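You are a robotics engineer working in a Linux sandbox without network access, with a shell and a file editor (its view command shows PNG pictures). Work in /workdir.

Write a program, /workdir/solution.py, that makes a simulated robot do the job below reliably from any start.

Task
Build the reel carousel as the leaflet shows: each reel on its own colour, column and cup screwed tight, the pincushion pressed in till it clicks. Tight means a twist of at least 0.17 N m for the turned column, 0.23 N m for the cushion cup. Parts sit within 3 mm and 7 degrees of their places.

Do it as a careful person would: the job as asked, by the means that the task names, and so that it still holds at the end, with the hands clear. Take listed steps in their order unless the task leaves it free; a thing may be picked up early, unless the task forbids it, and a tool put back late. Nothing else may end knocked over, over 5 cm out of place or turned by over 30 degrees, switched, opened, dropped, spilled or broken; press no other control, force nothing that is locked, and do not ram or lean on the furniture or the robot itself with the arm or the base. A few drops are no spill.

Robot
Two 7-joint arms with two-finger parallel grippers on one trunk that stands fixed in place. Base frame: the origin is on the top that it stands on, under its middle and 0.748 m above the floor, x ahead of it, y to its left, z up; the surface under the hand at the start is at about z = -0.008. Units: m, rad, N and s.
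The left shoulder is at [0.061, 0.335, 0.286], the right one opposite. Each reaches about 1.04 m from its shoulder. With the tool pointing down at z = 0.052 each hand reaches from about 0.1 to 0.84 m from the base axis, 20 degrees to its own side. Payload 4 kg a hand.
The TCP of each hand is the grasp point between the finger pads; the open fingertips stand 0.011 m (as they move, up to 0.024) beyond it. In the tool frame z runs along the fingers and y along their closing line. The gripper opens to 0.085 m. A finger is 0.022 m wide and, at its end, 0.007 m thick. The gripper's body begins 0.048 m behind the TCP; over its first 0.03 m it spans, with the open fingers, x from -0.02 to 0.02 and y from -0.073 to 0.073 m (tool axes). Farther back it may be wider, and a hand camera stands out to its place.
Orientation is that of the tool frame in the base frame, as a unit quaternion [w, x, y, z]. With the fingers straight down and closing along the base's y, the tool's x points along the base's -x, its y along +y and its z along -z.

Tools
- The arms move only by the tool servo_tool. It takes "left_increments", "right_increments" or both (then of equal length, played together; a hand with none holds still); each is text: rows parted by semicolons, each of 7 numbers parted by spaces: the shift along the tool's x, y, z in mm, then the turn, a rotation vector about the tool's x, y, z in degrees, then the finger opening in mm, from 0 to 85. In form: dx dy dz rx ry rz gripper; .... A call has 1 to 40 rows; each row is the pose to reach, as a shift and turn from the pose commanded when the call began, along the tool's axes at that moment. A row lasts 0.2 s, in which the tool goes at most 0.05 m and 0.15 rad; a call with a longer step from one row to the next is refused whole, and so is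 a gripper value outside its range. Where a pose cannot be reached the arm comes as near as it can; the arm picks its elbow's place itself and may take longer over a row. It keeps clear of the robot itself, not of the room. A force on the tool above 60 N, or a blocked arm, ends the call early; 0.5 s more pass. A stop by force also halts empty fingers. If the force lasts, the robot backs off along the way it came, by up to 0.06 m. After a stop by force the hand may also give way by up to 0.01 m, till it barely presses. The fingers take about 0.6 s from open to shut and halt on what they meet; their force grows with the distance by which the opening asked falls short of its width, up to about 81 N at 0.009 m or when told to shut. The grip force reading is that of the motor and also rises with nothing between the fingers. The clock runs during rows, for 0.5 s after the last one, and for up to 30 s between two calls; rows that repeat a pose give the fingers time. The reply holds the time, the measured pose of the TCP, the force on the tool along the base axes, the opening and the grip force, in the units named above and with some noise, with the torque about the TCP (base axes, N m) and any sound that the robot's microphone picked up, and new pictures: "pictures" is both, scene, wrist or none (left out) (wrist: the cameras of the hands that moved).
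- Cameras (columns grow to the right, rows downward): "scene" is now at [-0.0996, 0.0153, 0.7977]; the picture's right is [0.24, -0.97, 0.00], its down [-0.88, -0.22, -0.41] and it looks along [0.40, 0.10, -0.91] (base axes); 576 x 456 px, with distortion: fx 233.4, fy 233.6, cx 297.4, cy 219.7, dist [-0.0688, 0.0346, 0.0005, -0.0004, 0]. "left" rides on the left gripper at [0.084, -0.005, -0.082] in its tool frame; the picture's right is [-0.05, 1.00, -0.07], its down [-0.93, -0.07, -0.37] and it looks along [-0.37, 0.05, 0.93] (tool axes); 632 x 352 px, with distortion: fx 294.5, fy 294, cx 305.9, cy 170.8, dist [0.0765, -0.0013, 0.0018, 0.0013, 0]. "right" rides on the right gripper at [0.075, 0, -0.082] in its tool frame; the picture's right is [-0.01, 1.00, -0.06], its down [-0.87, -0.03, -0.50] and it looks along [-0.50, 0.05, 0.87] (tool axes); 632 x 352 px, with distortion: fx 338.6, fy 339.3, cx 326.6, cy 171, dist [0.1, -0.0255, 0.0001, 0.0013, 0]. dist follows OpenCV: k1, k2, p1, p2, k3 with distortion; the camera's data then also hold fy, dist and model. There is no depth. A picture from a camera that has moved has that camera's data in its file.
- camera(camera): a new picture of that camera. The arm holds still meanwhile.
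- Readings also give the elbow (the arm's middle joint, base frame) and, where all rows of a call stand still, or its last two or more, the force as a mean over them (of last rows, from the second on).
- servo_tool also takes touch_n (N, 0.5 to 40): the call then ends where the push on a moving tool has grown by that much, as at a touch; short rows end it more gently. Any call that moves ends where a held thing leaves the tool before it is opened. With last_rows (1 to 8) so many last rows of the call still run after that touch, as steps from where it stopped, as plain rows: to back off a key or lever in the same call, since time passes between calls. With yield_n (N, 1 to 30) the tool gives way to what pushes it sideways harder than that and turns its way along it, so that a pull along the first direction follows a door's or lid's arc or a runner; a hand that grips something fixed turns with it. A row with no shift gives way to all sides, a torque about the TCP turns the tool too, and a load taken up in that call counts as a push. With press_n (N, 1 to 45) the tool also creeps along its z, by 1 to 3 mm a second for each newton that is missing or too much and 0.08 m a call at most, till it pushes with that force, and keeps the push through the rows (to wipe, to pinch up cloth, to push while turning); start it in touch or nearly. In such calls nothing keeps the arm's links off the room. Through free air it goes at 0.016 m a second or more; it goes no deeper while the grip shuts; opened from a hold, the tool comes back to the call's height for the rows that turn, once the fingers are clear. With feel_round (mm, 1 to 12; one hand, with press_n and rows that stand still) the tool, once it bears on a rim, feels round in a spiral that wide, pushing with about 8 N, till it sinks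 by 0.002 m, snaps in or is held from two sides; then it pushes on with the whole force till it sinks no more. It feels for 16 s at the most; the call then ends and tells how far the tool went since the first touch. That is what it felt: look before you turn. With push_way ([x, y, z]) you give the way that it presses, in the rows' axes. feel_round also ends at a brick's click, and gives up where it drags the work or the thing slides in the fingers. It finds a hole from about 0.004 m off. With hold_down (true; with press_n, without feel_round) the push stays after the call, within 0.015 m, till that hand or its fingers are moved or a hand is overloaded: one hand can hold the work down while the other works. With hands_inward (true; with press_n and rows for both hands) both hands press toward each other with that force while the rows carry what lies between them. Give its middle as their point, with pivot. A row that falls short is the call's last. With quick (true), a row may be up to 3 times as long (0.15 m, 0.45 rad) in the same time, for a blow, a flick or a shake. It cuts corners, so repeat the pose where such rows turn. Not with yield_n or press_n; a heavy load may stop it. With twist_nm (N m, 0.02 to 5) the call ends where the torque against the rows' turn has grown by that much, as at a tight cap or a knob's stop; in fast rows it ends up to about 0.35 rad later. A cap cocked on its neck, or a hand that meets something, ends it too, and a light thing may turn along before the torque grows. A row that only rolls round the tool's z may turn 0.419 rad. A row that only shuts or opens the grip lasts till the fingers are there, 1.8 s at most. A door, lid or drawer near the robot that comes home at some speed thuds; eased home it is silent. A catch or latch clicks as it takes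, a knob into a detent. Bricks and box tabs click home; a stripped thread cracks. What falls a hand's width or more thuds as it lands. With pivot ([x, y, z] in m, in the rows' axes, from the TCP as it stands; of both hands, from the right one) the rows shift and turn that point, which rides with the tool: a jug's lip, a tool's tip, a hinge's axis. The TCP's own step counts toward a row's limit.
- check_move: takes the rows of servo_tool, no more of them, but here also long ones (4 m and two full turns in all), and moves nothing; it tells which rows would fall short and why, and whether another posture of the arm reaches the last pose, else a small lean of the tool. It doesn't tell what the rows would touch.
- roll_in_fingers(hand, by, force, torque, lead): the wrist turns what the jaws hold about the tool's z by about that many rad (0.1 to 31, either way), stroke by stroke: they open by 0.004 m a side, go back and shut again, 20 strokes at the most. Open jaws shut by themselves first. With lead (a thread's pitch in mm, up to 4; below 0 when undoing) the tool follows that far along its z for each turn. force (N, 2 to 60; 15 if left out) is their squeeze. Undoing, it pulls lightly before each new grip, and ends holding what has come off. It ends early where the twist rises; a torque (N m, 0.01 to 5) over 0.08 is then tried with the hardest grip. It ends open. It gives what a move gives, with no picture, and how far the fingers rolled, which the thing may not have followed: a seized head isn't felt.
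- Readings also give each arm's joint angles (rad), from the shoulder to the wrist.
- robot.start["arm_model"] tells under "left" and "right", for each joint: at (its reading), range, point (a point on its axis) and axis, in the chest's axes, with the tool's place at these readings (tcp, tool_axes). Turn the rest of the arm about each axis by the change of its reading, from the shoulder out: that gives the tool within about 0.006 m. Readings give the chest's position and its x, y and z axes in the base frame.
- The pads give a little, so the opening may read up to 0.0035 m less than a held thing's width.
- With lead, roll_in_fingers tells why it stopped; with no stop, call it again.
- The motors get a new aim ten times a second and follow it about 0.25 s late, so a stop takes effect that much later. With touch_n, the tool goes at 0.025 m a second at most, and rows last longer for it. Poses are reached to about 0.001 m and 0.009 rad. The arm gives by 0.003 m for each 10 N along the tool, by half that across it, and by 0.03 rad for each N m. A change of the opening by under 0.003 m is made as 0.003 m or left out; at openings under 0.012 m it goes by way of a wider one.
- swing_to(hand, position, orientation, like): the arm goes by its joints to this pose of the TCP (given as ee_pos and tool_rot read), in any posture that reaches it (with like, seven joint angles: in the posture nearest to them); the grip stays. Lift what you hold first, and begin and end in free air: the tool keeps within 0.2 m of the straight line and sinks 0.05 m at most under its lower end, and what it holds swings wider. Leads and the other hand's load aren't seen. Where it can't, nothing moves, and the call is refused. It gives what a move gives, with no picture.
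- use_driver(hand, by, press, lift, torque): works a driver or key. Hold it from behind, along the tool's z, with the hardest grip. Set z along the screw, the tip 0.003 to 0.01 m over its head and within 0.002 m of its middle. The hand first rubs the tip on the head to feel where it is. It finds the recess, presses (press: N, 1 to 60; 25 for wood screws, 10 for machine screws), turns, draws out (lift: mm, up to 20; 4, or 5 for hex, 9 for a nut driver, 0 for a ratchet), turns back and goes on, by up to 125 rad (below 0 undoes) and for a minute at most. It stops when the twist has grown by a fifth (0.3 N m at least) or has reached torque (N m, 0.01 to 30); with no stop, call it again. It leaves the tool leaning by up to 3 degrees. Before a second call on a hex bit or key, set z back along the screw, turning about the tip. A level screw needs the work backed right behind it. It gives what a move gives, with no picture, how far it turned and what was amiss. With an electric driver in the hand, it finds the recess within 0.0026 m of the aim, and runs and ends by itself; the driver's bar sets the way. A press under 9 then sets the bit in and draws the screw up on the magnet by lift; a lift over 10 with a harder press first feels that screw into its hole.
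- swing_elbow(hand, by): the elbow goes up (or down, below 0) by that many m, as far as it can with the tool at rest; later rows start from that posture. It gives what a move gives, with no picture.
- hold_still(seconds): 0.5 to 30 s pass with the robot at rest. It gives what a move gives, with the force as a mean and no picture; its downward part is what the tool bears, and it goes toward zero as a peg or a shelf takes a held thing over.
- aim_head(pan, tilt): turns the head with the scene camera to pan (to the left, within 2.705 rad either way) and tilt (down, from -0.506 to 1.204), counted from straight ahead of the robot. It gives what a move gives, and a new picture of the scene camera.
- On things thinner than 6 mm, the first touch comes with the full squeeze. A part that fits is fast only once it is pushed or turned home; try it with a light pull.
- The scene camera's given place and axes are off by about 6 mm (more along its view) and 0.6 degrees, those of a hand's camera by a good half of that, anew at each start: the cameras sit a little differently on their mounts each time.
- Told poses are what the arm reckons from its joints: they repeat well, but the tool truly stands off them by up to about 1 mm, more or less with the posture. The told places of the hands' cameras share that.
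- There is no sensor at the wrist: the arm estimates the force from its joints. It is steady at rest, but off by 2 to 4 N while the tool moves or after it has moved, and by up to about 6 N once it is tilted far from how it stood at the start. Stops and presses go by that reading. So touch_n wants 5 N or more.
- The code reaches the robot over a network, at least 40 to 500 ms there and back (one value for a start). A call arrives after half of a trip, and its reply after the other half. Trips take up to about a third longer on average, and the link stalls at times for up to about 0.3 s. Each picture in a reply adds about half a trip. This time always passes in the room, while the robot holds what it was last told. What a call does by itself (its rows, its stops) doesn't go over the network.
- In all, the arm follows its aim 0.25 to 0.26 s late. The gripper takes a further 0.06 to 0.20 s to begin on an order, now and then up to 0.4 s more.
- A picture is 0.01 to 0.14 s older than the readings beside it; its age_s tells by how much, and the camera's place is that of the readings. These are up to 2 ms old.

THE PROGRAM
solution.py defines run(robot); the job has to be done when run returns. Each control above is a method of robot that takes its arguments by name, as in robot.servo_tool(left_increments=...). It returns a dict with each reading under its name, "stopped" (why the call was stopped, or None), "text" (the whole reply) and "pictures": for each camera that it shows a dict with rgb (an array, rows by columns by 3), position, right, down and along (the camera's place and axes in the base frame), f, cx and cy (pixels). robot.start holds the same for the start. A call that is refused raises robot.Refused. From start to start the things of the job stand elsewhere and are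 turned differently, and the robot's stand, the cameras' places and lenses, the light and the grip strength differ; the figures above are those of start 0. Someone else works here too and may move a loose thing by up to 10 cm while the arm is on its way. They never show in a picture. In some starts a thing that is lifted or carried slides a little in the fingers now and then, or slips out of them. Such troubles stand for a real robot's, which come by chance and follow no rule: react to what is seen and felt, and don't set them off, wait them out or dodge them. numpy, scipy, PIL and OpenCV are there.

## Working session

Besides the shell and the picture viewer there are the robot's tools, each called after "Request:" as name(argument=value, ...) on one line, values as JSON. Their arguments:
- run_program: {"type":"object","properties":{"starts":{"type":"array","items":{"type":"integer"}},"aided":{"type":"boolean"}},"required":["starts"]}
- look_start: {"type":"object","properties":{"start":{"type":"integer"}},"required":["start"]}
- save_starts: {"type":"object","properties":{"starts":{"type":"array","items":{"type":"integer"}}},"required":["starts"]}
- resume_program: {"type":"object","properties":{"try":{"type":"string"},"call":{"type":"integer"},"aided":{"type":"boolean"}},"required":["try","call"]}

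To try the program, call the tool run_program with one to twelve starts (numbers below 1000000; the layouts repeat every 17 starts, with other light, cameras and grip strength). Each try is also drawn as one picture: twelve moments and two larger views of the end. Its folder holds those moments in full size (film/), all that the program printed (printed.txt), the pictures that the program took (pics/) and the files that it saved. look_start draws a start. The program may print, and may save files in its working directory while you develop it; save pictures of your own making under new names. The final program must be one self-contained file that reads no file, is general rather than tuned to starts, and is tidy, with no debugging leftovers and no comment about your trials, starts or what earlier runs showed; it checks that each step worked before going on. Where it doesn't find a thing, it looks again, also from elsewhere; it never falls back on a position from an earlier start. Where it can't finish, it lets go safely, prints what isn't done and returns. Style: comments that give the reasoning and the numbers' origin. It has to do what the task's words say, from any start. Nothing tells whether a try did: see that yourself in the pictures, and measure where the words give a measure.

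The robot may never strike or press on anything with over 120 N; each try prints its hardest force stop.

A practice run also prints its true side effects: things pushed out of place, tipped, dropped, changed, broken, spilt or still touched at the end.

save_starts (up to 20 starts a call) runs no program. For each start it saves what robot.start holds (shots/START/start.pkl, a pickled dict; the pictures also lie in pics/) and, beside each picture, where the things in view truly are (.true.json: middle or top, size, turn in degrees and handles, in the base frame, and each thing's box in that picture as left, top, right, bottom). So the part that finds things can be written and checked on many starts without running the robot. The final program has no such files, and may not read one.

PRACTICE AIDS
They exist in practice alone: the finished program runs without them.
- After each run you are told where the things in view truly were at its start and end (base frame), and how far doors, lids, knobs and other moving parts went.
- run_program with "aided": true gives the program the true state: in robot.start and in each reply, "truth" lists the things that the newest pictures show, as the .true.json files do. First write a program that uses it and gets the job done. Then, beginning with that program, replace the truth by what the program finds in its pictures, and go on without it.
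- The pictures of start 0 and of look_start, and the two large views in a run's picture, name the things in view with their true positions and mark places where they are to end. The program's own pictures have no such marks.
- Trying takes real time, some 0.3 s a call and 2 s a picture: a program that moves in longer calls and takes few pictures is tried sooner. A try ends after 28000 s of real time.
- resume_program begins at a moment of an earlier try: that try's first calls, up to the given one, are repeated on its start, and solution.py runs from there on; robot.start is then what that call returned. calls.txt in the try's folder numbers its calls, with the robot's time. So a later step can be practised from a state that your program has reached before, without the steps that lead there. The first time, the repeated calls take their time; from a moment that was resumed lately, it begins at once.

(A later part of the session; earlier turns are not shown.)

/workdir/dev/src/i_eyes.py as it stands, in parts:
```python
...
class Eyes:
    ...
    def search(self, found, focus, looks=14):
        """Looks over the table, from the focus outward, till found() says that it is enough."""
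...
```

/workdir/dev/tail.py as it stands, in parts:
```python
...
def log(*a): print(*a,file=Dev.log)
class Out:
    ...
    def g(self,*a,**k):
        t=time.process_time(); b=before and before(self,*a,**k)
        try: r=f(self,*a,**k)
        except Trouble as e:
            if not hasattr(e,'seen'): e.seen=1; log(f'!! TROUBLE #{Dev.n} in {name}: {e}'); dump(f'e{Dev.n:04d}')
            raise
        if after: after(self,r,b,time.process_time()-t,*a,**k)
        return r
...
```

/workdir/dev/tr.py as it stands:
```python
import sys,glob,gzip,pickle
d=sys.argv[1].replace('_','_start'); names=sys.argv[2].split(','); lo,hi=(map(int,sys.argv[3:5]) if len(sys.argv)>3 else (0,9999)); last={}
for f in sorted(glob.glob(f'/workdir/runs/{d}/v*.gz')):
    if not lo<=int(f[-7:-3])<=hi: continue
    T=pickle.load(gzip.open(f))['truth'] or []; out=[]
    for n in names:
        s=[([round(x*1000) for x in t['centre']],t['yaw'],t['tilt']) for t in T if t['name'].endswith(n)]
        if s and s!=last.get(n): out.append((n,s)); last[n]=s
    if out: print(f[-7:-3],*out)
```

```bash
cd /workdir && cat > /tmp/a.py <<'E'
import glob,re,numpy as np,collections
for d in sorted(glob.glob('runs/01[67]*')):
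    L=open(d+'/log.txt').read().split('\n'); R=[]; on=False; D=collections.defaultdict(list); S=[]
    for l in L:
        if l.startswith('== finish'): on='cup' in l or 'column' in l; R=[]; S.append('|') if on else 0
        m=re.search(r' h(\S+) l\S+ F \[(.*?)\] Mz (\S+) w\S+ g(\d+)',l)
        if on and m: R.append((float(m[3]),'stopped' in l,float(m[2].split(',')[2]),int(m[4]),l))
        if l.startswith('   twist'):
            t=float(l.split()[1]); st=R[4][1]; g=R[2][3]
            S.append(('S%s:%.2f/F%.0f'%(re.search(r'row (\d+)',R[4][4])[1],t,R[6][2])) if st else '.')
            if not st and t<0.26:
                for k,n in enumerate(['adj','grip','press','roll','slow','rel','slow2'][:len(R)-1]): D[n].append(R[k+1][0]-R[k][0])
            R=[]
    if D: print(d[5:],'G',g,' '.join('%s %.2f'%(n,np.sqrt(np.mean(np.square(v)))) for n,v in D.items()),'\n     ',' '.join(S))
E
python3 /tmp/a.py; python3 dev/tr.py 017_4 base,column 70 470 | cut -c1-120;python3 dev/tr.py 017_1 base,column,shelf 60 470| cut -c1-160
```

```text
016_start9 G 46 adj 0.10 grip 0.05 press 0.02 roll 0.06 slow 0.10 rel 0.10 
      | . . . . . . S2:0.29/F8 | . . . . S4:0.08/F10 . . . . . . S3:0.26/F11 S1:0.53/F10
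017_start0 G 80 adj 0.03 grip 0.03 press 0.01 roll 0.08 slow 0.08 rel 0.06 slow2 0.04 
      | . . . . . S6:0.98/F11 S1:0.87/F11 S1:0.89/F10 | . . . . . . . . . . . . S2:0.08/F12 S2:1.05/F12 S1:0.80/F12 S1:0.76/F11
017_start1 G 57 adj 0.04 grip 0.03 press 0.01 roll 0.06 slow 0.08 rel 0.05 slow2 0.08 
      | . S3:-0.08/F9 . . . . S3:0.42/F12 S2:0.40/F12 S1:0.37/F10
017_start2 G 92 adj 0.07 grip 0.04 press 0.03 roll 0.12 slow 0.12 rel 0.09 slow2 0.11 
      | . . . | . . . . . . . . . . . . . . S2:0.18/F11
017_start3 G 71 adj 0.08 grip 0.01 press 0.01 roll 0.09 slow 0.05 rel 0.07 slow2 0.07 
      | . . . . S9:0.69/F10 S1:0.48/F12 S1:0.52/F12
017_start4 G 43 adj 0.03 grip 0.02 press 0.01 roll 0.07 slow 0.06 rel 0.04 slow2 0.05 
      | . . . . S5:0.27/F8 S2:0.32/F11 S2:0.40/F10 | . . . . . . . . . . S3:0.21/F11 S2:0.31/F12 S2:0.26/F11
017_start6 G 71 adj 0.14 grip 0.10 press 0.03 roll 0.09 slow 0.12 rel 0.12 slow2 0.14 
      | . . . . S5:1.04/F10 S1:1.16/F13 S1:1.35/F12 | . . . . . . . S4:0.00/F11 . . . S4:0.25/F13 S2:0.97/F11 S1:1.04/F11
017_start7 G 75 adj 0.09 grip 0.06 press 0.02 roll 0.10 slow 0.10 rel 0.08 slow2 0.10 
      | . . . . . S8:0.93/F11 S2:0.90/F10 S1:0.94/F11 | . . . . . . S4:-0.09/F9 . . S4:0.08/F11 . . S4:0.90/F9 S1:0.85/F16 S1:0.97/F11
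0070 ('base', [([388, 240, 9], -105.0, 0)]) ('column', [([389, 240, 103], -99.0, 1)])
0137 ('base', [([389, 242, 9], -141.0, 0)]) ('column', [([389, 242, 75], -99.0, 0)])
0162 ('base', [([390, 242, 9], -141.0, 0)])
0171 ('column', [([390, 242, 75], -99.0, 0)])
0178 ('base', [([390, 241, 9], -141.0, 0)]) ('column', [([390, 241, 75], -99.0, 0)])
0194 ('base', [([389, 241, 9], -141.0, 0)])
0196 ('column', [([389, 241, 75], -99.0, 0)])
0210 ('base', [([388, 241, 9], -141.0, 0)])
0212 ('column', [([388, 241, 75], -99.0, 0)])
0225 ('base', [([388, 241, 9], -142.0, 0)])
0240 ('base', [([387, 241, 9], -142.0, 0)]) ('column', [([387, 241, 75], -100.0, 0)])
0350 ('base', [([386, 241, 9], -142.0, 0)]) ('column', [([386, 241, 75], -100.0, 0)])
0060 ('base', [([311, 340, 10], -104.0, 0)]) ('column', [([311, 338, 101], 101.0, 1)]) ('shelf', [([447, 777, 4], 126.0, 0)])
0144 ('base', [([312, 339, 10], -139.0, 0)]) ('column', [([312, 339, 74], -99.0, 0)])
0160 ('base', [([312, 341, 10], -139.0, 0)]) ('column', [([312, 341, 74], -98.0, 0)])
0168 ('column', [([312, 341, 74], -99.0, 0)])
0184 ('column', [([312, 341, 74], -98.0, 0)])
0200 ('base', [([312, 339, 10], -139.0, 0)]) ('column', [([312, 339, 74], -99.0, 0)])
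0215 ('base', [([312, 340, 10], -139.0, 0)]) ('column', [([312, 340, 74], -99.0, 0)])
0246 ('base', [([313, 339, 10], -140.0, 0)])
0311 ('column', [([313, 339, 74], -99.0, 0)])
0349 ('shelf', [([311, 338, 153], 70.0, 1)])
0356 ('shelf', [([312, 339, 116], 69.0, 0)])
```

```bash
cd /workdir && cat > dev/lg.sh <<'E'
#!/bin/bash
# lg.sh 017_1 from to [width]
awk -v a=$2 -v b=$3 '/^  #[0-9]+/{n=substr($1,2)+0} n>=a && n<=b' /workdir/runs/${1/_/_start}/log.txt | sed "s/ {'stopped.*//; s/ {'the left.*//; s/ {'the right.*//; s/stopped in row/stop/; s/ (\(left\|right\) hand)//; s/Mz \S* //" | cut -c1-${4:-170}
E
chmod +x dev/lg.sh; dev/lg.sh 017_1 356 367; echo; dev/lg.sh 017_5 84 108; echo; grep -n 'notice.*dowel\|grasp dowel\|confirm' runs/017_start3/log.txt | cut -c1-200 | grep -v '+ \[\] - \[\]' | head -20; dev/lg.sh 017_4 350 358; dev/lg.sh 017_4 528 536
```

```text
  #356 picture left
  base [-0.1  0.  -0.1] dyaw0.000 yaw40.3 share0.33 m0.91  err[-0.7  0.1  0.1] tilt0 carousel
  seated shelf felt [ 0.5 -0.5  6.4] ('seen', [0.3, -0.5, 0.7], 'yaw-0.551', 'share0.83 m0.80')  err[ 0.3  0.1 -0.8] tilt0 thimble 
== pick #356 t759 cup
  grasp cup[239.  64.   6.] left h0.26 l-0.00 cpu0.5
  #357 t764 l n12  [239.7  64.3  70.8] h0.26 l-0.00 F [-1.3, 1.3, 0.6] w51.9/52 g0 e0.05  
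  #358 picture left
  confirm [ 0.6 -0.2  0. ] m0.75 
  #359 t765 l n1  [239.5  63.2  56.1] h0.26 l-0.00 F [1.7, 2.5, 0.8] w51.9/52 g0 e0.05  
  #360 t768 l n7 {'touch_n': 8} [240.6  63.2  22.9] h0.26 l-0.00 F [1.5, 1.4, 3.1] w51.9/52 g0 e0.04  
  #361 t768 l n1  [240.4  63.3  22.9] h0.26 l-0.00 F [1.5, 1.4, 3.2] w51.9/52 g0 e0.04  
  #362 t770 l n1  [240.3  63.5  23.1] h0.26 l-0.00 F [2.1, 1.8, 2.9] w39.6/0 g56 e0.04  
  #363 t772 l n4  [239.6  64.2  70.5] h0.26 l-0.00 F [1.0, 1.7, 1.0] w30.0/0 g3 e0.05  
!! TROUBLE #363 in pick: the fingers don't hold the cup
Trying again: the fingers don't hold the cup.
  #364 t773 l n1  [239.5  64.1  70.4] h0.26 l-0.00 F [0.9, 1.7, 1.0] w51.9/52 g0 e0.05  
  #365 t775 l n2  [239.9  63.8  93.3] h0.26 l-0.00 F [0.9, 1.0, -0.5] w51.9/52 g0 e0.05  
== pick #365 t775 cup
  #366 t777 l n7  [245.1  71.8 258. ] h0.03 l-0.00 F [1.7, 1.7, -0.1] w84.9/85 g0 e0.01  
  #367 picture left
  notice + ['cup[307.  58.   6.]axis[ 0. -0. -1.]'] - [] cpu0.2
!! TROUBLE #367 in grasp: no hand can get at the cup
Trying again: no hand can get at the cup.
== pick #367 t777 cup
!! TROUBLE #367 in grasp: no hand can get at the cup
Trying again: no hand can get at the cup.
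== pick #367 t777 cup
!! TROUBLE #367 in grasp: no hand can get at the cup
Trying again: no hand can get at the cup.
== pick #367 t777 cup
!! TROUBLE #367 in grasp: no hand can get at the cup
Trying again: no hand can get at the cup.
Traceback (most recent call last):
  File "solution.py", line 1856, in run
    else: _run(robot)
          ~~~~^^^^^^^
  File "solution.py", line 1770, in run
    Job(robot).build()
    ~~~~~~~~~~~~~~~~^^
  File "solution.py", line 1765, in build
    self.install(kind)
    ~~~~~~~~~~~~^^^^^^
  File "solution.py", line 1746, in install
    self.pick(kind)
    ~~~~~~~~~^^^^^^
  File "solution.py", line 1822, in g
    try: r=f(self,*a,**k)
           ~^^^^^^^^^^^^^
  File "solution.py", line 1570, in pick
    arm, pose = self.arm, self.aim = self.planner.grasp(part, self.seat_for(part))
                                     ~~~~~~~~~~~~~~~~~~^^^^^^^^^^^^^^^^^^^^^^^^^^^
  File "solution.py", line 1822, in g
    try: r=f(self,*a,**k)
           ~^^^^^^^^^^^^^
  File "solution.py", line 1493, in grasp
    raise Trouble(f"no hand can get at the {part.kind.name}")
<run_path>.Trouble: no hand can get at the cup

== END #367 t777 cpu48

  #84 t171 l n6  [450.4 209.3  93.9] h1.60 l0.30 F [1.4, 1.1, -4.0] w28.4/0 g68 e0.04  
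== deliver #84 t171
== stand_down #84 t171 column[ 337. -203.   87.]
  #85 t174 l n8  [511.3 198.2  95. ] h1.26 l-0.66 F [-0.3, -0.2, -0.4] w28.4/0 g69 e0.16  
  #86 swing_elbow {'hand': 'left', 'by': 0.04640314688308722}
  #87 t178 l n7  [492.1  88.7  88.5] h1.04 l-1.27 F [-1.6, 0.5, 0.6] w28.4/0 g68 e0.09  
  #88 swing_elbow {'hand': 'left', 'by': 0.01750683088092847}
  #89 picture left
  load d [ 0.  0. -0.] foot [-54.5   0.   30.9] tilt0.000 share0.64 m0.52 m0 0.52  cpu0.0
  base [0. 0. 0.] dyaw0.000 yaw30.0 share0.00 m0.00  err[ 0.4  0.2 -0.3] tilt0 carousel
  #90 t181 l n3  [493.9  89.3  64. ] h1.04 l-1.26 F [-1.2, 0.3, 1.0] w28.4/0 g68 e0.04  
  #91 t183 l n6 {'touch_n': 5} [493.7  88.8  60.8] h1.05 l-1.27 F [-0.4, 3.4, 2.1] w28.4/0 g69 e0.04 stop 5: TOUCH
  #92 t184 l n1  [493.6  88.8  60.6] h1.04 l-1.27 F [-0.3, 3.1, 1.7] w45.6/46 g0 e0.04  
  #93 t186 l n7  [494.   88.4 138.4] h1.05 l-1.27 F [-1.7, 1.0, 0.5] w45.6/46 g0 e0.04  
== pick #93 t186 column
  grasp column[500. 100.  63.] left h1.05 l-0.00 cpu0.4
  #94 t189 l n8  [530.9 114.3 178.4] h1.04 l-0.38 F [0.6, 0.9, -0.2] w45.6/46 g0 e0.02  
  #95 t191 l n4  [500.7 100.4 179.5] h1.05 l0.01 F [0.7, 0.9, -0.7] w45.6/46 g0 e0.04  
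  #96 picture left
  confirm [-0.8 -0.1  0. ] m0.63 
  #97 t192 l n1  [499.2  99.3 155.3] h1.05 l-0.00 F [1.3, -0.7, -0.3] w45.6/46 g0 e0.04  
  #98 t195 l n11 {'touch_n': 8} [499.8 100.9 101.1] h1.05 l0.01 F [0.8, 1.0, 0.6] w45.6/46 g0 e0.04  
  #99 t196 l n1  [498.9 100.  101.8] h1.04 l-0.01 F [-0.5, 1.6, 0.3] w45.6/46 g0 e0.04  
  #100 t198 l n1  [499.1  99.9 102. ] h1.04 l-0.01 F [0.0, 1.5, 2.4] w33.6/0 g68 e0.04  
  #101 t200 l n7  [499.2 100.2 178.6] h1.04 l-0.01 F [0.9, 1.5, -3.4] w33.6/0 g68 e0.04  
== deliver #101 t200
  #102 t202 l n8  [ 394.5 -142.   213.4] h0.71 l-0.00 F [1.7, 0.9, -1.3] w33.6/0 g68 e0.05  
  #103 t204 l n5  [ 336.8 -202.8  154.7] h0.61 l-0.01 F [0.1, -0.3, -0.4] w32.8/0 g0 e0.05  
  #104 swing_elbow {'hand': 'left', 'by': 0.01}
!! TROUBLE #104 in deliver: the fingers don't hold the column
Trying again: the fingers don't hold the column.
  #105 t206 l n1  [ 336.6 -203.2  154.5] h0.61 l-0.01 F [0.4, 0.5, -0.4] w46.4/46 g0 e0.03  
  #106 t208 l n4  [ 336.8 -202.8  195.9] h0.61 l-0.01 F [1.0, -0.1, -0.7] w46.4/46 g0 e0.03  
== pick #106 t208 column
  #107 t211 l n6  [ 308.  -182.9  248.9] h0.44 l-0.35 F [0.8, 2.0, 0.6] w85.2/85 g0 e0.01  
  #108 picture left

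47:  notice + ['dowel holder[128.  90.  10.]'] - [] cpu0.6
51:  notice + [] - ['dowel[151. -15.  38.]'] cpu0.2
105:  confirm [3.2 0.3 0. ] m0.80 
127:  confirm [ 0.1 -0.3  0. ] m0.68 
215:  grasp dowel[141.  27.  38.] left h0.52 l-0.00 cpu0.3
219:  confirm [-1.8 -0.   0. ] m0.84  err[0.6 0.1 0.8] tilt0 reel
253:  grasp dowel[132.  69.  38.] left h5.76 l0.20 cpu0.3
257:  confirm [-2.  -0.5  0. ] m0.84  err[-0.8 -0.2  0.8] tilt0 reel
280:  grasp dowel[123. 111.  38.] left h4.97 l0.20 cpu0.2
284:  confirm [-2.9 -0.5  0. ] m0.81  err[-0.7 -0.2  0.8] tilt0 reel
306:  grasp dowel[114. 153.  38.] left h4.97 l0.40 cpu0.2
309:  confirm [-2.6 -0.6  0. ] m0.85  err[-0.6 -0.1  0.8] tilt0 reel
331:  grasp dowel[105. 196.  38.] right h5.50 l0.20 cpu0.2
338:  confirm [-1.6 -0.8  0. ] m0.84  err[ 0.3 -0.3  0.8] tilt0 reel
  #350 picture left
  base [0. 0. 0.] dyaw0.000 yaw38.0 share0.11 m0.91  err[-0.8  0.4  0.9] tilt0 carousel
  seated shelf felt [ 0.3 -0.4  1. ] ('seen', [-0.1, -0.1, 0.8], 'yaw-0.005', 'share0.97 m0.76')  err[ 0.2  0.4 -0.5] tilt0 thimble 
== pick #350 t660 cup
  grasp cup[ 306. -187.    6.] left h1.31 l0.20 cpu0.7
  #351 t666 l n20  [ 307.3 -183.4   71.9] h1.31 l0.20 F [-0.2, -1.4, -1.0] w53.6/53 g0 e0.02  
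  #352 picture left
  confirm [0.3 0.5 0. ] m0.77 
  #353 t667 l n1  [ 307.4 -184.1   57.9] h1.31 l0.20 F [-0.6, -1.0, -0.8] w53.6/53 g0 e0.02  
  #354 t669 l n7 {'touch_n': 8} [ 306.  -183.5   23.6] h1.31 l0.20 F [-0.7, -1.5, 1.1] w53.6/53 g0 e0.01  
  #355 t670 l n1  [ 307.8 -183.9   24.2] h1.31 l0.20 F [-1.4, -2.1, -1.1] w53.6/53 g0 e0.02  
  #356 t672 l n1  [ 307.3 -183.8   24.8] h1.31 l0.20 F [-0.5, -1.9, 0.0] w41.6/0 g44 e0.02  
  #357 t674 l n5  [ 307.3 -184.2   74.3] h1.31 l0.20 F [-1.4, -1.5, -1.3] w41.6/0 g44 e0.02  
== deliver #357 t674
== stand_down #357 t674 cup[385. 241. 140.]
  #358 t680 l n26  [ 277.2 -101.8   53.8] h-0.79 l0.20 F [-0.6, -1.4, -0.6] w41.6/0 g44 e0.05  
  #528 picture left
  base [ 0.1 -0.1  0.1] dyaw-0.001 yaw17.2 share0.47 m0.92  err[-0.9  0.4  0.9] tilt0 carousel
  seated thimble felt [ 0.2 -0.4  1.1] ('seen', [0.4, 1.1, -0.9], 'yaw-0.001', 'share0.75 m0.63')  err[-1.3 -0.8 -0.5] tilt0 steel 
== pick #528 t955 thimble
  grasp thimble[389.  12.   5.] left h4.45 l-0.00 cpu0.4
  #529 t958 l n9  [388.2  11.7  69.5] h-1.83 l-0.00 F [-0.6, 0.4, -1.7] w30.7/30 g0 e0.00  
  #530 picture left
  notice + ['thimble[338. -19.   5.] err[4.  1.9 0.9] tilt1 steel'] - [] cpu0.1
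!! TROUBLE #530 in confirm: the thimble is not where it was
Trying again: the thimble is not where it was.
  #531 t960 l n2  [387.8  12.3  90.6] h-1.83 l-0.01 F [-2.0, -2.2, -1.1] w30.7/30 g0 e0.01  
== pick #531 t960 thimble
  grasp thimble[338. -19.   5.] left h4.45 l-0.00 cpu0.4
  #532 t962 l n4  [337.9 -19.2  69. ] h-1.83 l0.00 F [-0.2, -0.1, 0.2] w30.7/30 g0 e0.01  
  #533 picture left
  notice + ['thimble[318. -31.   5.] err[ 0.  -0.7  0.9] tilt0 steel'] - [] cpu0.1
!! TROUBLE #533 in confirm: the thimble is not where it was
Trying again: the thimble is not where it was.
  #534 t963 l n2  [337.8 -19.4  89.8] h-1.83 l0.00 F [-0.7, -0.6, -2.8] w30.7/30 g0 e0.01  
== pick #534 t963 thimble
  grasp thimble[318. -31.   5.] left h0.26 l-0.00 cpu0.4
  #535 t968 l n18  [318.6 -30.5  69.8] h0.26 l0.00 F [-0.5, -1.6, 2.1] w30.7/30 g0 e0.10  
  #536 picture left
  confirm [0.4 0.6 0. ] m0.58  err[ 0.4 -0.1  0.9] tilt0 steel
```

```bash
cd /workdir && grep -h '  load d' runs/017_*/log.txt | sed 's/.*share/share/; s/cpu.*//' | awk '{printf "%s | ", $0; if (NR%2==0) print ""}' | sed 's/share//g; s/  */ /g' | cut -c1-200; python3 dev/tr.py 017_5 column 60 300
```

```text
0.35 m0.74 m0 0.72 err[ 0.1 -1. 0.5] tilt1 turned | 0.71 m0.57 m0 0.57 err[-1.2 -1.2 -0.7] tilt0 turned | 
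0.33 m0.40 m0 0.37 err[ 1.5 0.9 -0.5] tilt0 reel | 0.36 m0.58 m0 0.57 err[ 0.8 0.3 -0.7] tilt0 reel | 
0.33 m0.48 m0 0.48 err[ 0.1 0.2 -0.4] tilt0 reel | 0.15 m0.49 m0 0.49 err[-0.5 0.1 -0.1] tilt0 reel | 
0.45 m0.56 m0 0.56 err[ 0.7 1. -0.6] tilt0 reel | 0.51 m0.62 m0 0.62 err[1.5 0.2 0.1] tilt0 reel | 
0.57 m0.61 m0 0.61 err[0.2 1.1 0.2] tilt0 black | 0.40 m0.50 m0 0.50 err[-1.1 0.3 -0.5] tilt0 red | 
0.44 m0.41 m0 0.40 err[ 0.2 -0.3 -0. ] tilt0 white | 0.39 m0.55 m0 0.56 err[ 0.2 -0.5 0.5] tilt0 blue | 
0.58 m0.74 m0 0.72 err[-0.4 -0.2 -0.8] tilt0 purple | 0.45 m0.52 m0 0.52 err[-0.7 0.2 0.1] tilt0 green | 
0.66 m0.77 m0 0.76 err[-0.1 -0.8 -0.1] tilt0 thimble | 0.50 m0.73 m0 0.68 | 
0.54 m0.69 m0 0.70 | 0.41 m0.87 m0 0.86 err[-0.3 0.1 0.5] tilt0 steel | 
0.45 m0.74 m0 0.74 err[ 0.3 0.5 -0.7] tilt0 steel | 0.32 m0.65 m0 0.64 err[-0.9 -0.1 -0.1] tilt1 turned | 
0.71 m0.66 m0 0.64 err[-0.2 0.1 -0.5] tilt1 turned | 0.51 m0.54 m0 0.54 err[-3.1 -3.8 -0. ] tilt0 reel | 
0.51 m0.64 m0 0.64 err[0.3 0.3 0.2] tilt0 reel | 0.49 m0.82 m0 0.82 err[ 0.5 2.1 -0.8] tilt1 reel | 
0.51 m0.62 m0 0.61 err[ 0.2 -1. -0.1] tilt0 reel | 0.45 m0.70 m0 0.70 err[ 0.3 -0.3 -0.3] tilt0 reel | 
0.19 m0.17 m0 0.17 err[-0.7 1.7 -0.5] tilt0 reel | 0.52 m0.54 m0 0.53 err[-0.6 -0.7 -0.3] tilt0 red | 
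0.56 m0.57 m0 0.57 err[ 0.1 -0.1 -0. ] tilt0 purple | 0.61 m0.68 m0 0.68 err[ 0.2 -0.4 -0.9] tilt0 blue | 
0.39 m0.68 m0 0.68 err[ 0.1 0.6 -0.4] tilt0 white | 0.51 m0.66 m0 0.66 err[0. 0. 0.2] tilt0 green | 
0.49 m0.57 m0 0.52 err[-0.6 0. -0.5] tilt0 black | 0.72 m0.17 m0 0.17 err[0.1 0.4 5.6] tilt1 thimble | 
0.68 m0.35 m0 0.34 err[-0. -2.6 5.7] tilt1 turned | 0.81 m0.43 m0 0.42 err[-1.3 0.7 0.7] tilt0 turned | 
0.36 m0.48 m0 0.48 err[0.7 1.5 1.7] tilt0 reel | 0.47 m0.56 m0 0.56 err[0.3 1.9 1. ] tilt0 reel | 
0.45 m0.57 m0 0.57 err[-0.2 3.3 1.8] tilt0 reel | 0.40 m0.46 m0 0.45 err[2. 1.8 0.7] tilt0 reel | 
0.10 m0.48 m0 0.49 err[-1. 0.7 0.9] tilt0 reel | 0.48 m0.54 m0 0.54 err[ 0.5 -1.5 1.6] tilt0 reel | 
0.54 m0.64 m0 0.64 err[1.4 0.9 0.9] tilt0 green | 0.52 m0.66 m0 0.64 err[ 0.3 -0. 0.8] tilt0 black | 
0.53 m0.48 m0 0.49 err[-0.9 2.1 1.5] tilt1 white | 0.52 m0.58 m0 0.58 err[ 0. -0.4 1. ] tilt0 purple | 
0.56 m0.64 m0 0.63 err[ 0.1 -0.9 1.2] tilt1 red | 0.16 m0.68 m0 0.67 err[2.1 2.4 1. ] tilt0 blue | 
0.62 m0.64 m0 0.64 err[-1.6 0.8 2.1] tilt0 thimble | 0.69 m0.67 m0 0.65 | 
0.66 m0.68 m0 0.67 | 0.44 m0.52 m0 0.52 err[-1.5 1.8 1.2] tilt0 steel | 
0.44 m0.79 m0 0.79 err[-1.5 0.2 1.1] tilt0 steel | 0.80 m0.25 m0 0.26 | 
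0.76 m0.58 m0 0.53 | 0.36 m0.58 m0 0.58 err[ 0.4 -0.5 0.4] tilt0 reel | 
0.47 m0.67 m0 0.67 err[ 0.2 0.5 -0.1] tilt0 reel | 0.45 m0.70 m0 0.70 err[-0.2 -0.2 0.6] tilt0 reel | 
0.51 m0.56 m0 0.56 err[-0.1 0.1 -0.3] tilt1 reel | 0.47 m0.44 m0 0.44 err[0.8 1. 0.3] tilt0 reel | 
0.65 m0.61 m0 0.60 err[-1.2 0.4 2.3] tilt1 turned | 0.74 m0.67 m0 0.67 err[-1.1 -0.9 0.7] tilt1 turned | 
0.47 m0.69 m0 0.69 err[-0.4 -0.5 0. ] tilt0 reel | 0.48 m0.63 m0 0.62 err[0.4 0.2 0.2] tilt0 reel | 
0.45 m0.63 m0 0.63 err[-0. 0.2 0.5] tilt0 reel | 0.33 m0.55 m0 0.55 err[0.6 0.3 0.4] tilt1 reel | 
0.35 m0.54 m0 0.54 err[-0.8 0.1 0.7] tilt0 reel | 0.34 m0.66 m0 0.65 err[-0.2 0.1 0.4] tilt0 reel | 
0.54 m0.53 m0 0.53 err[-0.5 -0.3 0.2] tilt0 red | 0.52 m0.66 m0 0.66 err[-0.5 0.6 0.5] tilt0 purple | 
0.50 m0.55 m0 0.53 err[-0.3 1. 0.8] tilt0 blue | 0.54 m0.72 m0 0.72 err[-0.7 0.3 0.6] tilt0 white | 
0.51 m0.60 m0 0.60 err[ 0.7 -0.5 0.4] tilt0 green | 0.54 m0.74 m0 0.74 err[-0.9 -0.2 1. ] tilt0 black | 
0.58 m0.76 m0 0.72 err[ 0.3 -1.1 0.6] tilt0 thimble | 0.72 m0.62 m0 0.62 | 
0.71 m0.61 m0 0.58 | 0.63 m0.91 m0 0.91 | 
0.40 m0.85 m0 0.84 err[-1. -0.6 0. ] tilt1 steel | 0.40 m0.79 m0 0.78 err[0.4 0.6 0.9] tilt0 steel | 
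0.64 m0.52 m0 0.52 | 0.56 m0.58 m0 0.58 | 
0.85 m0.50 m0 0.48 | 0.32 m0.64 m0 0.64 err[ 0.7 -0.7 -0.6] tilt0 reel | 
0.42 m0.57 m0 0.57 err[ 0.4 -0.7 -0.8] tilt0 reel | 0.45 m0.64 m0 0.64 err[ 0.3 0.9 -0.2] tilt0 reel | 
0.14 m0.28 m0 0.28 err[-0.9 1. -0.3] tilt0 reel | 0.42 m0.70 m0 0.70 err[ 0.1 0.2 -0.8] tilt0 reel | 
0.42 m0.59 m0 0.59 err[ 1. 0.1 -0.9] tilt0 reel | 0.52 m0.62 m0 0.62 err[-0.9 0.5 -0.3] tilt0 green | 
0.47 m0.65 m0 0.65 err[ 0.3 -0.6 -0.2] tilt0 blue | 0.65 m0.74 m0 0.73 err[-0.4 0.1 -0.6] tilt1 black | 
0.58 m0.80 m0 0.80 err[-0.4 -0.4 -0.4] tilt0 purple | 0.56 m0.51 m0 0.50 err[ 0.4 0.3 -0.2] tilt0 white | 
0.53 m0.51 m0 0.51 err[-0.5 -0. 0.2] tilt0 red | 0.78 m0.64 m0 0.62 err[-0.1 0.2 -0.7] tilt0 thimble | 
0.65 m0.82 m0 0.80 | 0.72 m0.77 m0 0.74 | 
0.38 m0.76 m0 0.75 err[ 0.1 0.6 -0.3] tilt0 steel | 0.45 m0.90 m0 0.89 err[ 0.4 -0.2 -0.1] tilt0 steel | 
0.77 m0.49 m0 0.48 | 0.79 m0.74 m0 0.73 | 
0.48 m0.69 m0 0.69 err[ 0.1 -0.5 0.6] tilt0 reel | 0.48 m0.67 m0 0.67 err[-0.2 0.1 0.3] tilt0 reel | 
0.48 m0.69 m0 0.68 err[ 0.5 -0. 0.1] tilt0 reel | 0.47 m0.58 m0 0.58 err[ 1.3 -0.2 -0.3] tilt0 reel | 
0.48 m0.69 m0 0.69 err[0.5 0.6 0.6] tilt0 reel | 0.37 m0.57 m0 0.57 err[ 1. -0.4 0.6] tilt0 reel | 
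0.60 m0.73 m0 0.73 err[-0.3 -0.8 0.2] tilt0 blue | 0.47 m0.78 m0 0.78 err[ 0.3 0.4 -0.1] tilt0 green | 
0.65 m0.86 m0 0.84 err[ 0.3 -0.2 0.4] tilt0 red | 0.62 m0.89 m0 0.89 err[ 0.4 0.1 -0.1] tilt0 black | 
0.33 m0.74 m0 0.73 err[-0.1 -0. 0.9] tilt0 purple | 0.52 m0.70 m0 0.69 err[-0.2 -0.1 0. ] tilt0 white | 
0.73 m0.84 m0 0.83 err[-0.1 0. 0.5] tilt0 thimble | 0.70 m0.73 m0 0.70 | 
0.58 m0.85 m0 0.84 | 0.43 m0.87 m0 0.88 err[-0.2 -1.1 0.6] tilt0 steel | 
0.43 m0.88 m0 0.89 err[-0.4 0.2 0.1] tilt0 steel | 
0065 ('column', [([450, 214, 16], 91.0, 91)])
0129 ('column', [([337, -203, 90], -137.0, 0)])
```

```bash
cd /workdir && grep -h calib runs/017_*/log.txt | cut -c1-175; grep -n -B3 'notice + \[.dowel holder' runs/017_start3/log.txt | cut -c1-100;  dev/lg.sh 017_1 145 160 | grep -v '^  base'; grep 'shelf\|picture' runs/017_start1/log.txt | grep -B1 -A1 shelf | cut -c1-150 | tail -14
```

```text
  calib [-0.24 -5.19  7.2  -0.18 -2.13 -3.42] [ 1.47  3.39  1.44  0.75  0.9  -7.94] base[384.  59.   9.] size1.0554  err[ 0.1  0.  -0.6] tilt0 carousel ['green', 'white', 'pur
  calib [-3.01 -2.41  4.84  2.79  2.8   1.61] [-0.67 -1.01  3.98 -2.4   0.23  4.17] base[311. 339.  10.] size0.9515  err[-0.4 -0.8 -0. ] tilt0 carousel ['green', 'white', 'pur
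  calib [ 1.43  0.5  -7.63 -3.6  -2.64  2.51] [ 2.55  1.11 -0.27 -5.39 -1.11 -3.51] base[215.  64.  10.] size1.0218  err[-0.9  1.   1.7] tilt0 carousel ['black', 'red', 'blue'
  calib [ 1.1   0.1   1.52  1.05 -4.03 -1.71] [-2.1   0.14  6.32 -2.81  1.2  -2.28] base[ 368. -116.   15.] size1.0768  err[-0.2  0.8  0.4] tilt0 carousel ['green', 'white', '
  calib [ 0.78 -4.43  1.3   1.96  7.95  1.83] [-1.01  1.6   4.58  0.22 -1.71 -3.04] base[387. 240.  10.] size0.9836  err[-1.3  0.2  0.8] tilt0 carousel ['green', 'white', 'pur
  calib [-1.46 -0.44 -4.89  0.12  1.79  2.86] [ 0.04 -1.58 -0.51 -2.77  5.68 -1.68] base[ 337. -203.   16.] size1.0603  err[ 0.4  0.2 -0.3] tilt0 carousel ['green', 'white', '
  calib [  2.97   1.77 -11.06  -3.08   1.58  -2.79] [ 2.67  0.31 -4.12 -6.52 -6.83  3.21] base[393. -57.  11.] size0.9654  err[-0.6 -0.2 -0.1] tilt0 carousel ['black', 'red', 
  calib [ 1.37 -3.81  0.44 -0.93  2.54 -5.7 ] [ 1.76  2.29 -1.01  4.47  3.35  7.05] base[363. 407.  12.] size1.0525  err[-0.5 -0.5  0.4] tilt0 carousel ['blue', 'green', 'whit
44-  #40 picture right
45-  notice + ['reel[ 267. -230.   20.] err[0.3 0.7 0.7] tilt0 red'] - [] cpu0.3
46-  notice + ['reel[ 400. -246.   20.] err[-0.8  1.3  0.7] tilt0 purple', 'cup[ 247. -280.   11.]']
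47:  notice + ['dowel holder[128.  90.  10.]'] - [] cpu0.6
  #145 t325 l n15  [ 43.3 489.2 110.6] h1.05 l0.60 F [0.0, 2.0, -0.2] w19.2/20 g0 e0.12  
  #146 picture left
  confirm [-3.3 -5.3  0. ] m0.62  err[-2.5 -4.9 -0.2] tilt0 reel
  #147 t326 l n1  [ 40.5 486.3  96.5] h1.05 l0.60 F [0.6, 1.1, -0.2] w19.2/20 g0 e0.13  
  #148 t328 l n7 {'touch_n': 8} [ 40.6 485.8  64.1] h1.04 l0.60 F [0.0, 3.1, -0.2] w19.2/20 g0 e0.13  
  #149 t330 l n1  [ 41.  486.3  64.3] h1.04 l0.60 F [0.1, 3.3, -0.5] w7.5/0 g57 e0.13  
  #150 t331 l n4  [ 40.7 486.3 112. ] h1.04 l0.60 F [-1.2, 0.5, -1.0] w7.5/0 g56 e0.12  
== deliver #150 t331
  #151 t334 l n12  [365.9 385.2  95.5] h0.78 l0.60 F [0.9, 2.1, -1.6] w7.5/0 g56 e0.08  
  #152 picture left
  load d [-0. -0. -0.] foot [29.7 -0.  58.2] tilt0.000 share0.51 m0.54 m0 0.54  err[-3.1 -3.8 -0. ] tilt0 reel cpu0.0
  #153 t336 l n1  [365.1 386.3  89.5] h0.79 l0.60 F [0.5, 3.0, 0.5] w7.5/0 g57 e0.08  
  #154 t337 l n1  [364.5 386.1  83.2] h0.78 l0.60 F [0.6, 3.5, -1.3] w7.5/0 g56 e0.08  
  #155 t338 l n11 {'touch_n': 5} [365.8 385.6  79.2] h0.78 l0.60 F [-0.4, 3.0, -1.7] w7.5/0 g57 e0.08 stop 4: TOUCH
  #156 t348 l n3 {'press_n': 8, 'feel_round': 4} [362.4 385.6  63.9] h0.79 l0.61 F [0.1, 2.0, 0.6] w7.5/0 g56 e0.08 the left tool went since the first touch: [-0.0041, -0
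  #157 t350 l n6 {'press_n': 12} [362.7 385.8  63.6] h0.78 l0.62 F [-1.3, 1.4, 12.5] w7.5/0 g57 e0.08  
  #158 t351 l n1  [362.4 385.4  64. ] h0.78 l0.61 F [-0.5, 0.9, -1.6] w20.1/20 g0 e0.08  
== finish #158 t351 dowel[357. 379.  29.]
  #159 t353 l n5  [362.  385.2 112. ] h0.78 l0.61 F [-2.2, 2.3, -1.0] w20.1/20 g0 e0.08  
  #160 picture left
  seated dowel felt [-2.9 -1.3 -0.9] ('seen', [0.9, 1.0, -2.1], 'yaw0.001', 'share0.71 m0.60')  err[-0.5  0.2 -0. ] tilt0 reel 
  #39 picture left
  notice + ['shelf[446. 776.   4.] err[-0.8 -0.8  0.3] tilt0 thimble'] - [] cpu0.2
  #41 picture left
--
  #340 picture right
== pick #340 t723 shelf
  grasp shelf[446. 776.   4.] left h1.31 l0.00 cpu0.4
  #343 picture left
  #349 picture left
== finish #354 t758 shelf[313. 339. 122.]
  #356 picture left
  seated shelf felt [ 0.5 -0.5  6.4] ('seen', [0.3, -0.5, 0.7], 'yaw-0.551', 'share0.83 m0.80')  err[ 0.3  0.1 -0.8] tilt0 thimble 
  #358 picture left
```

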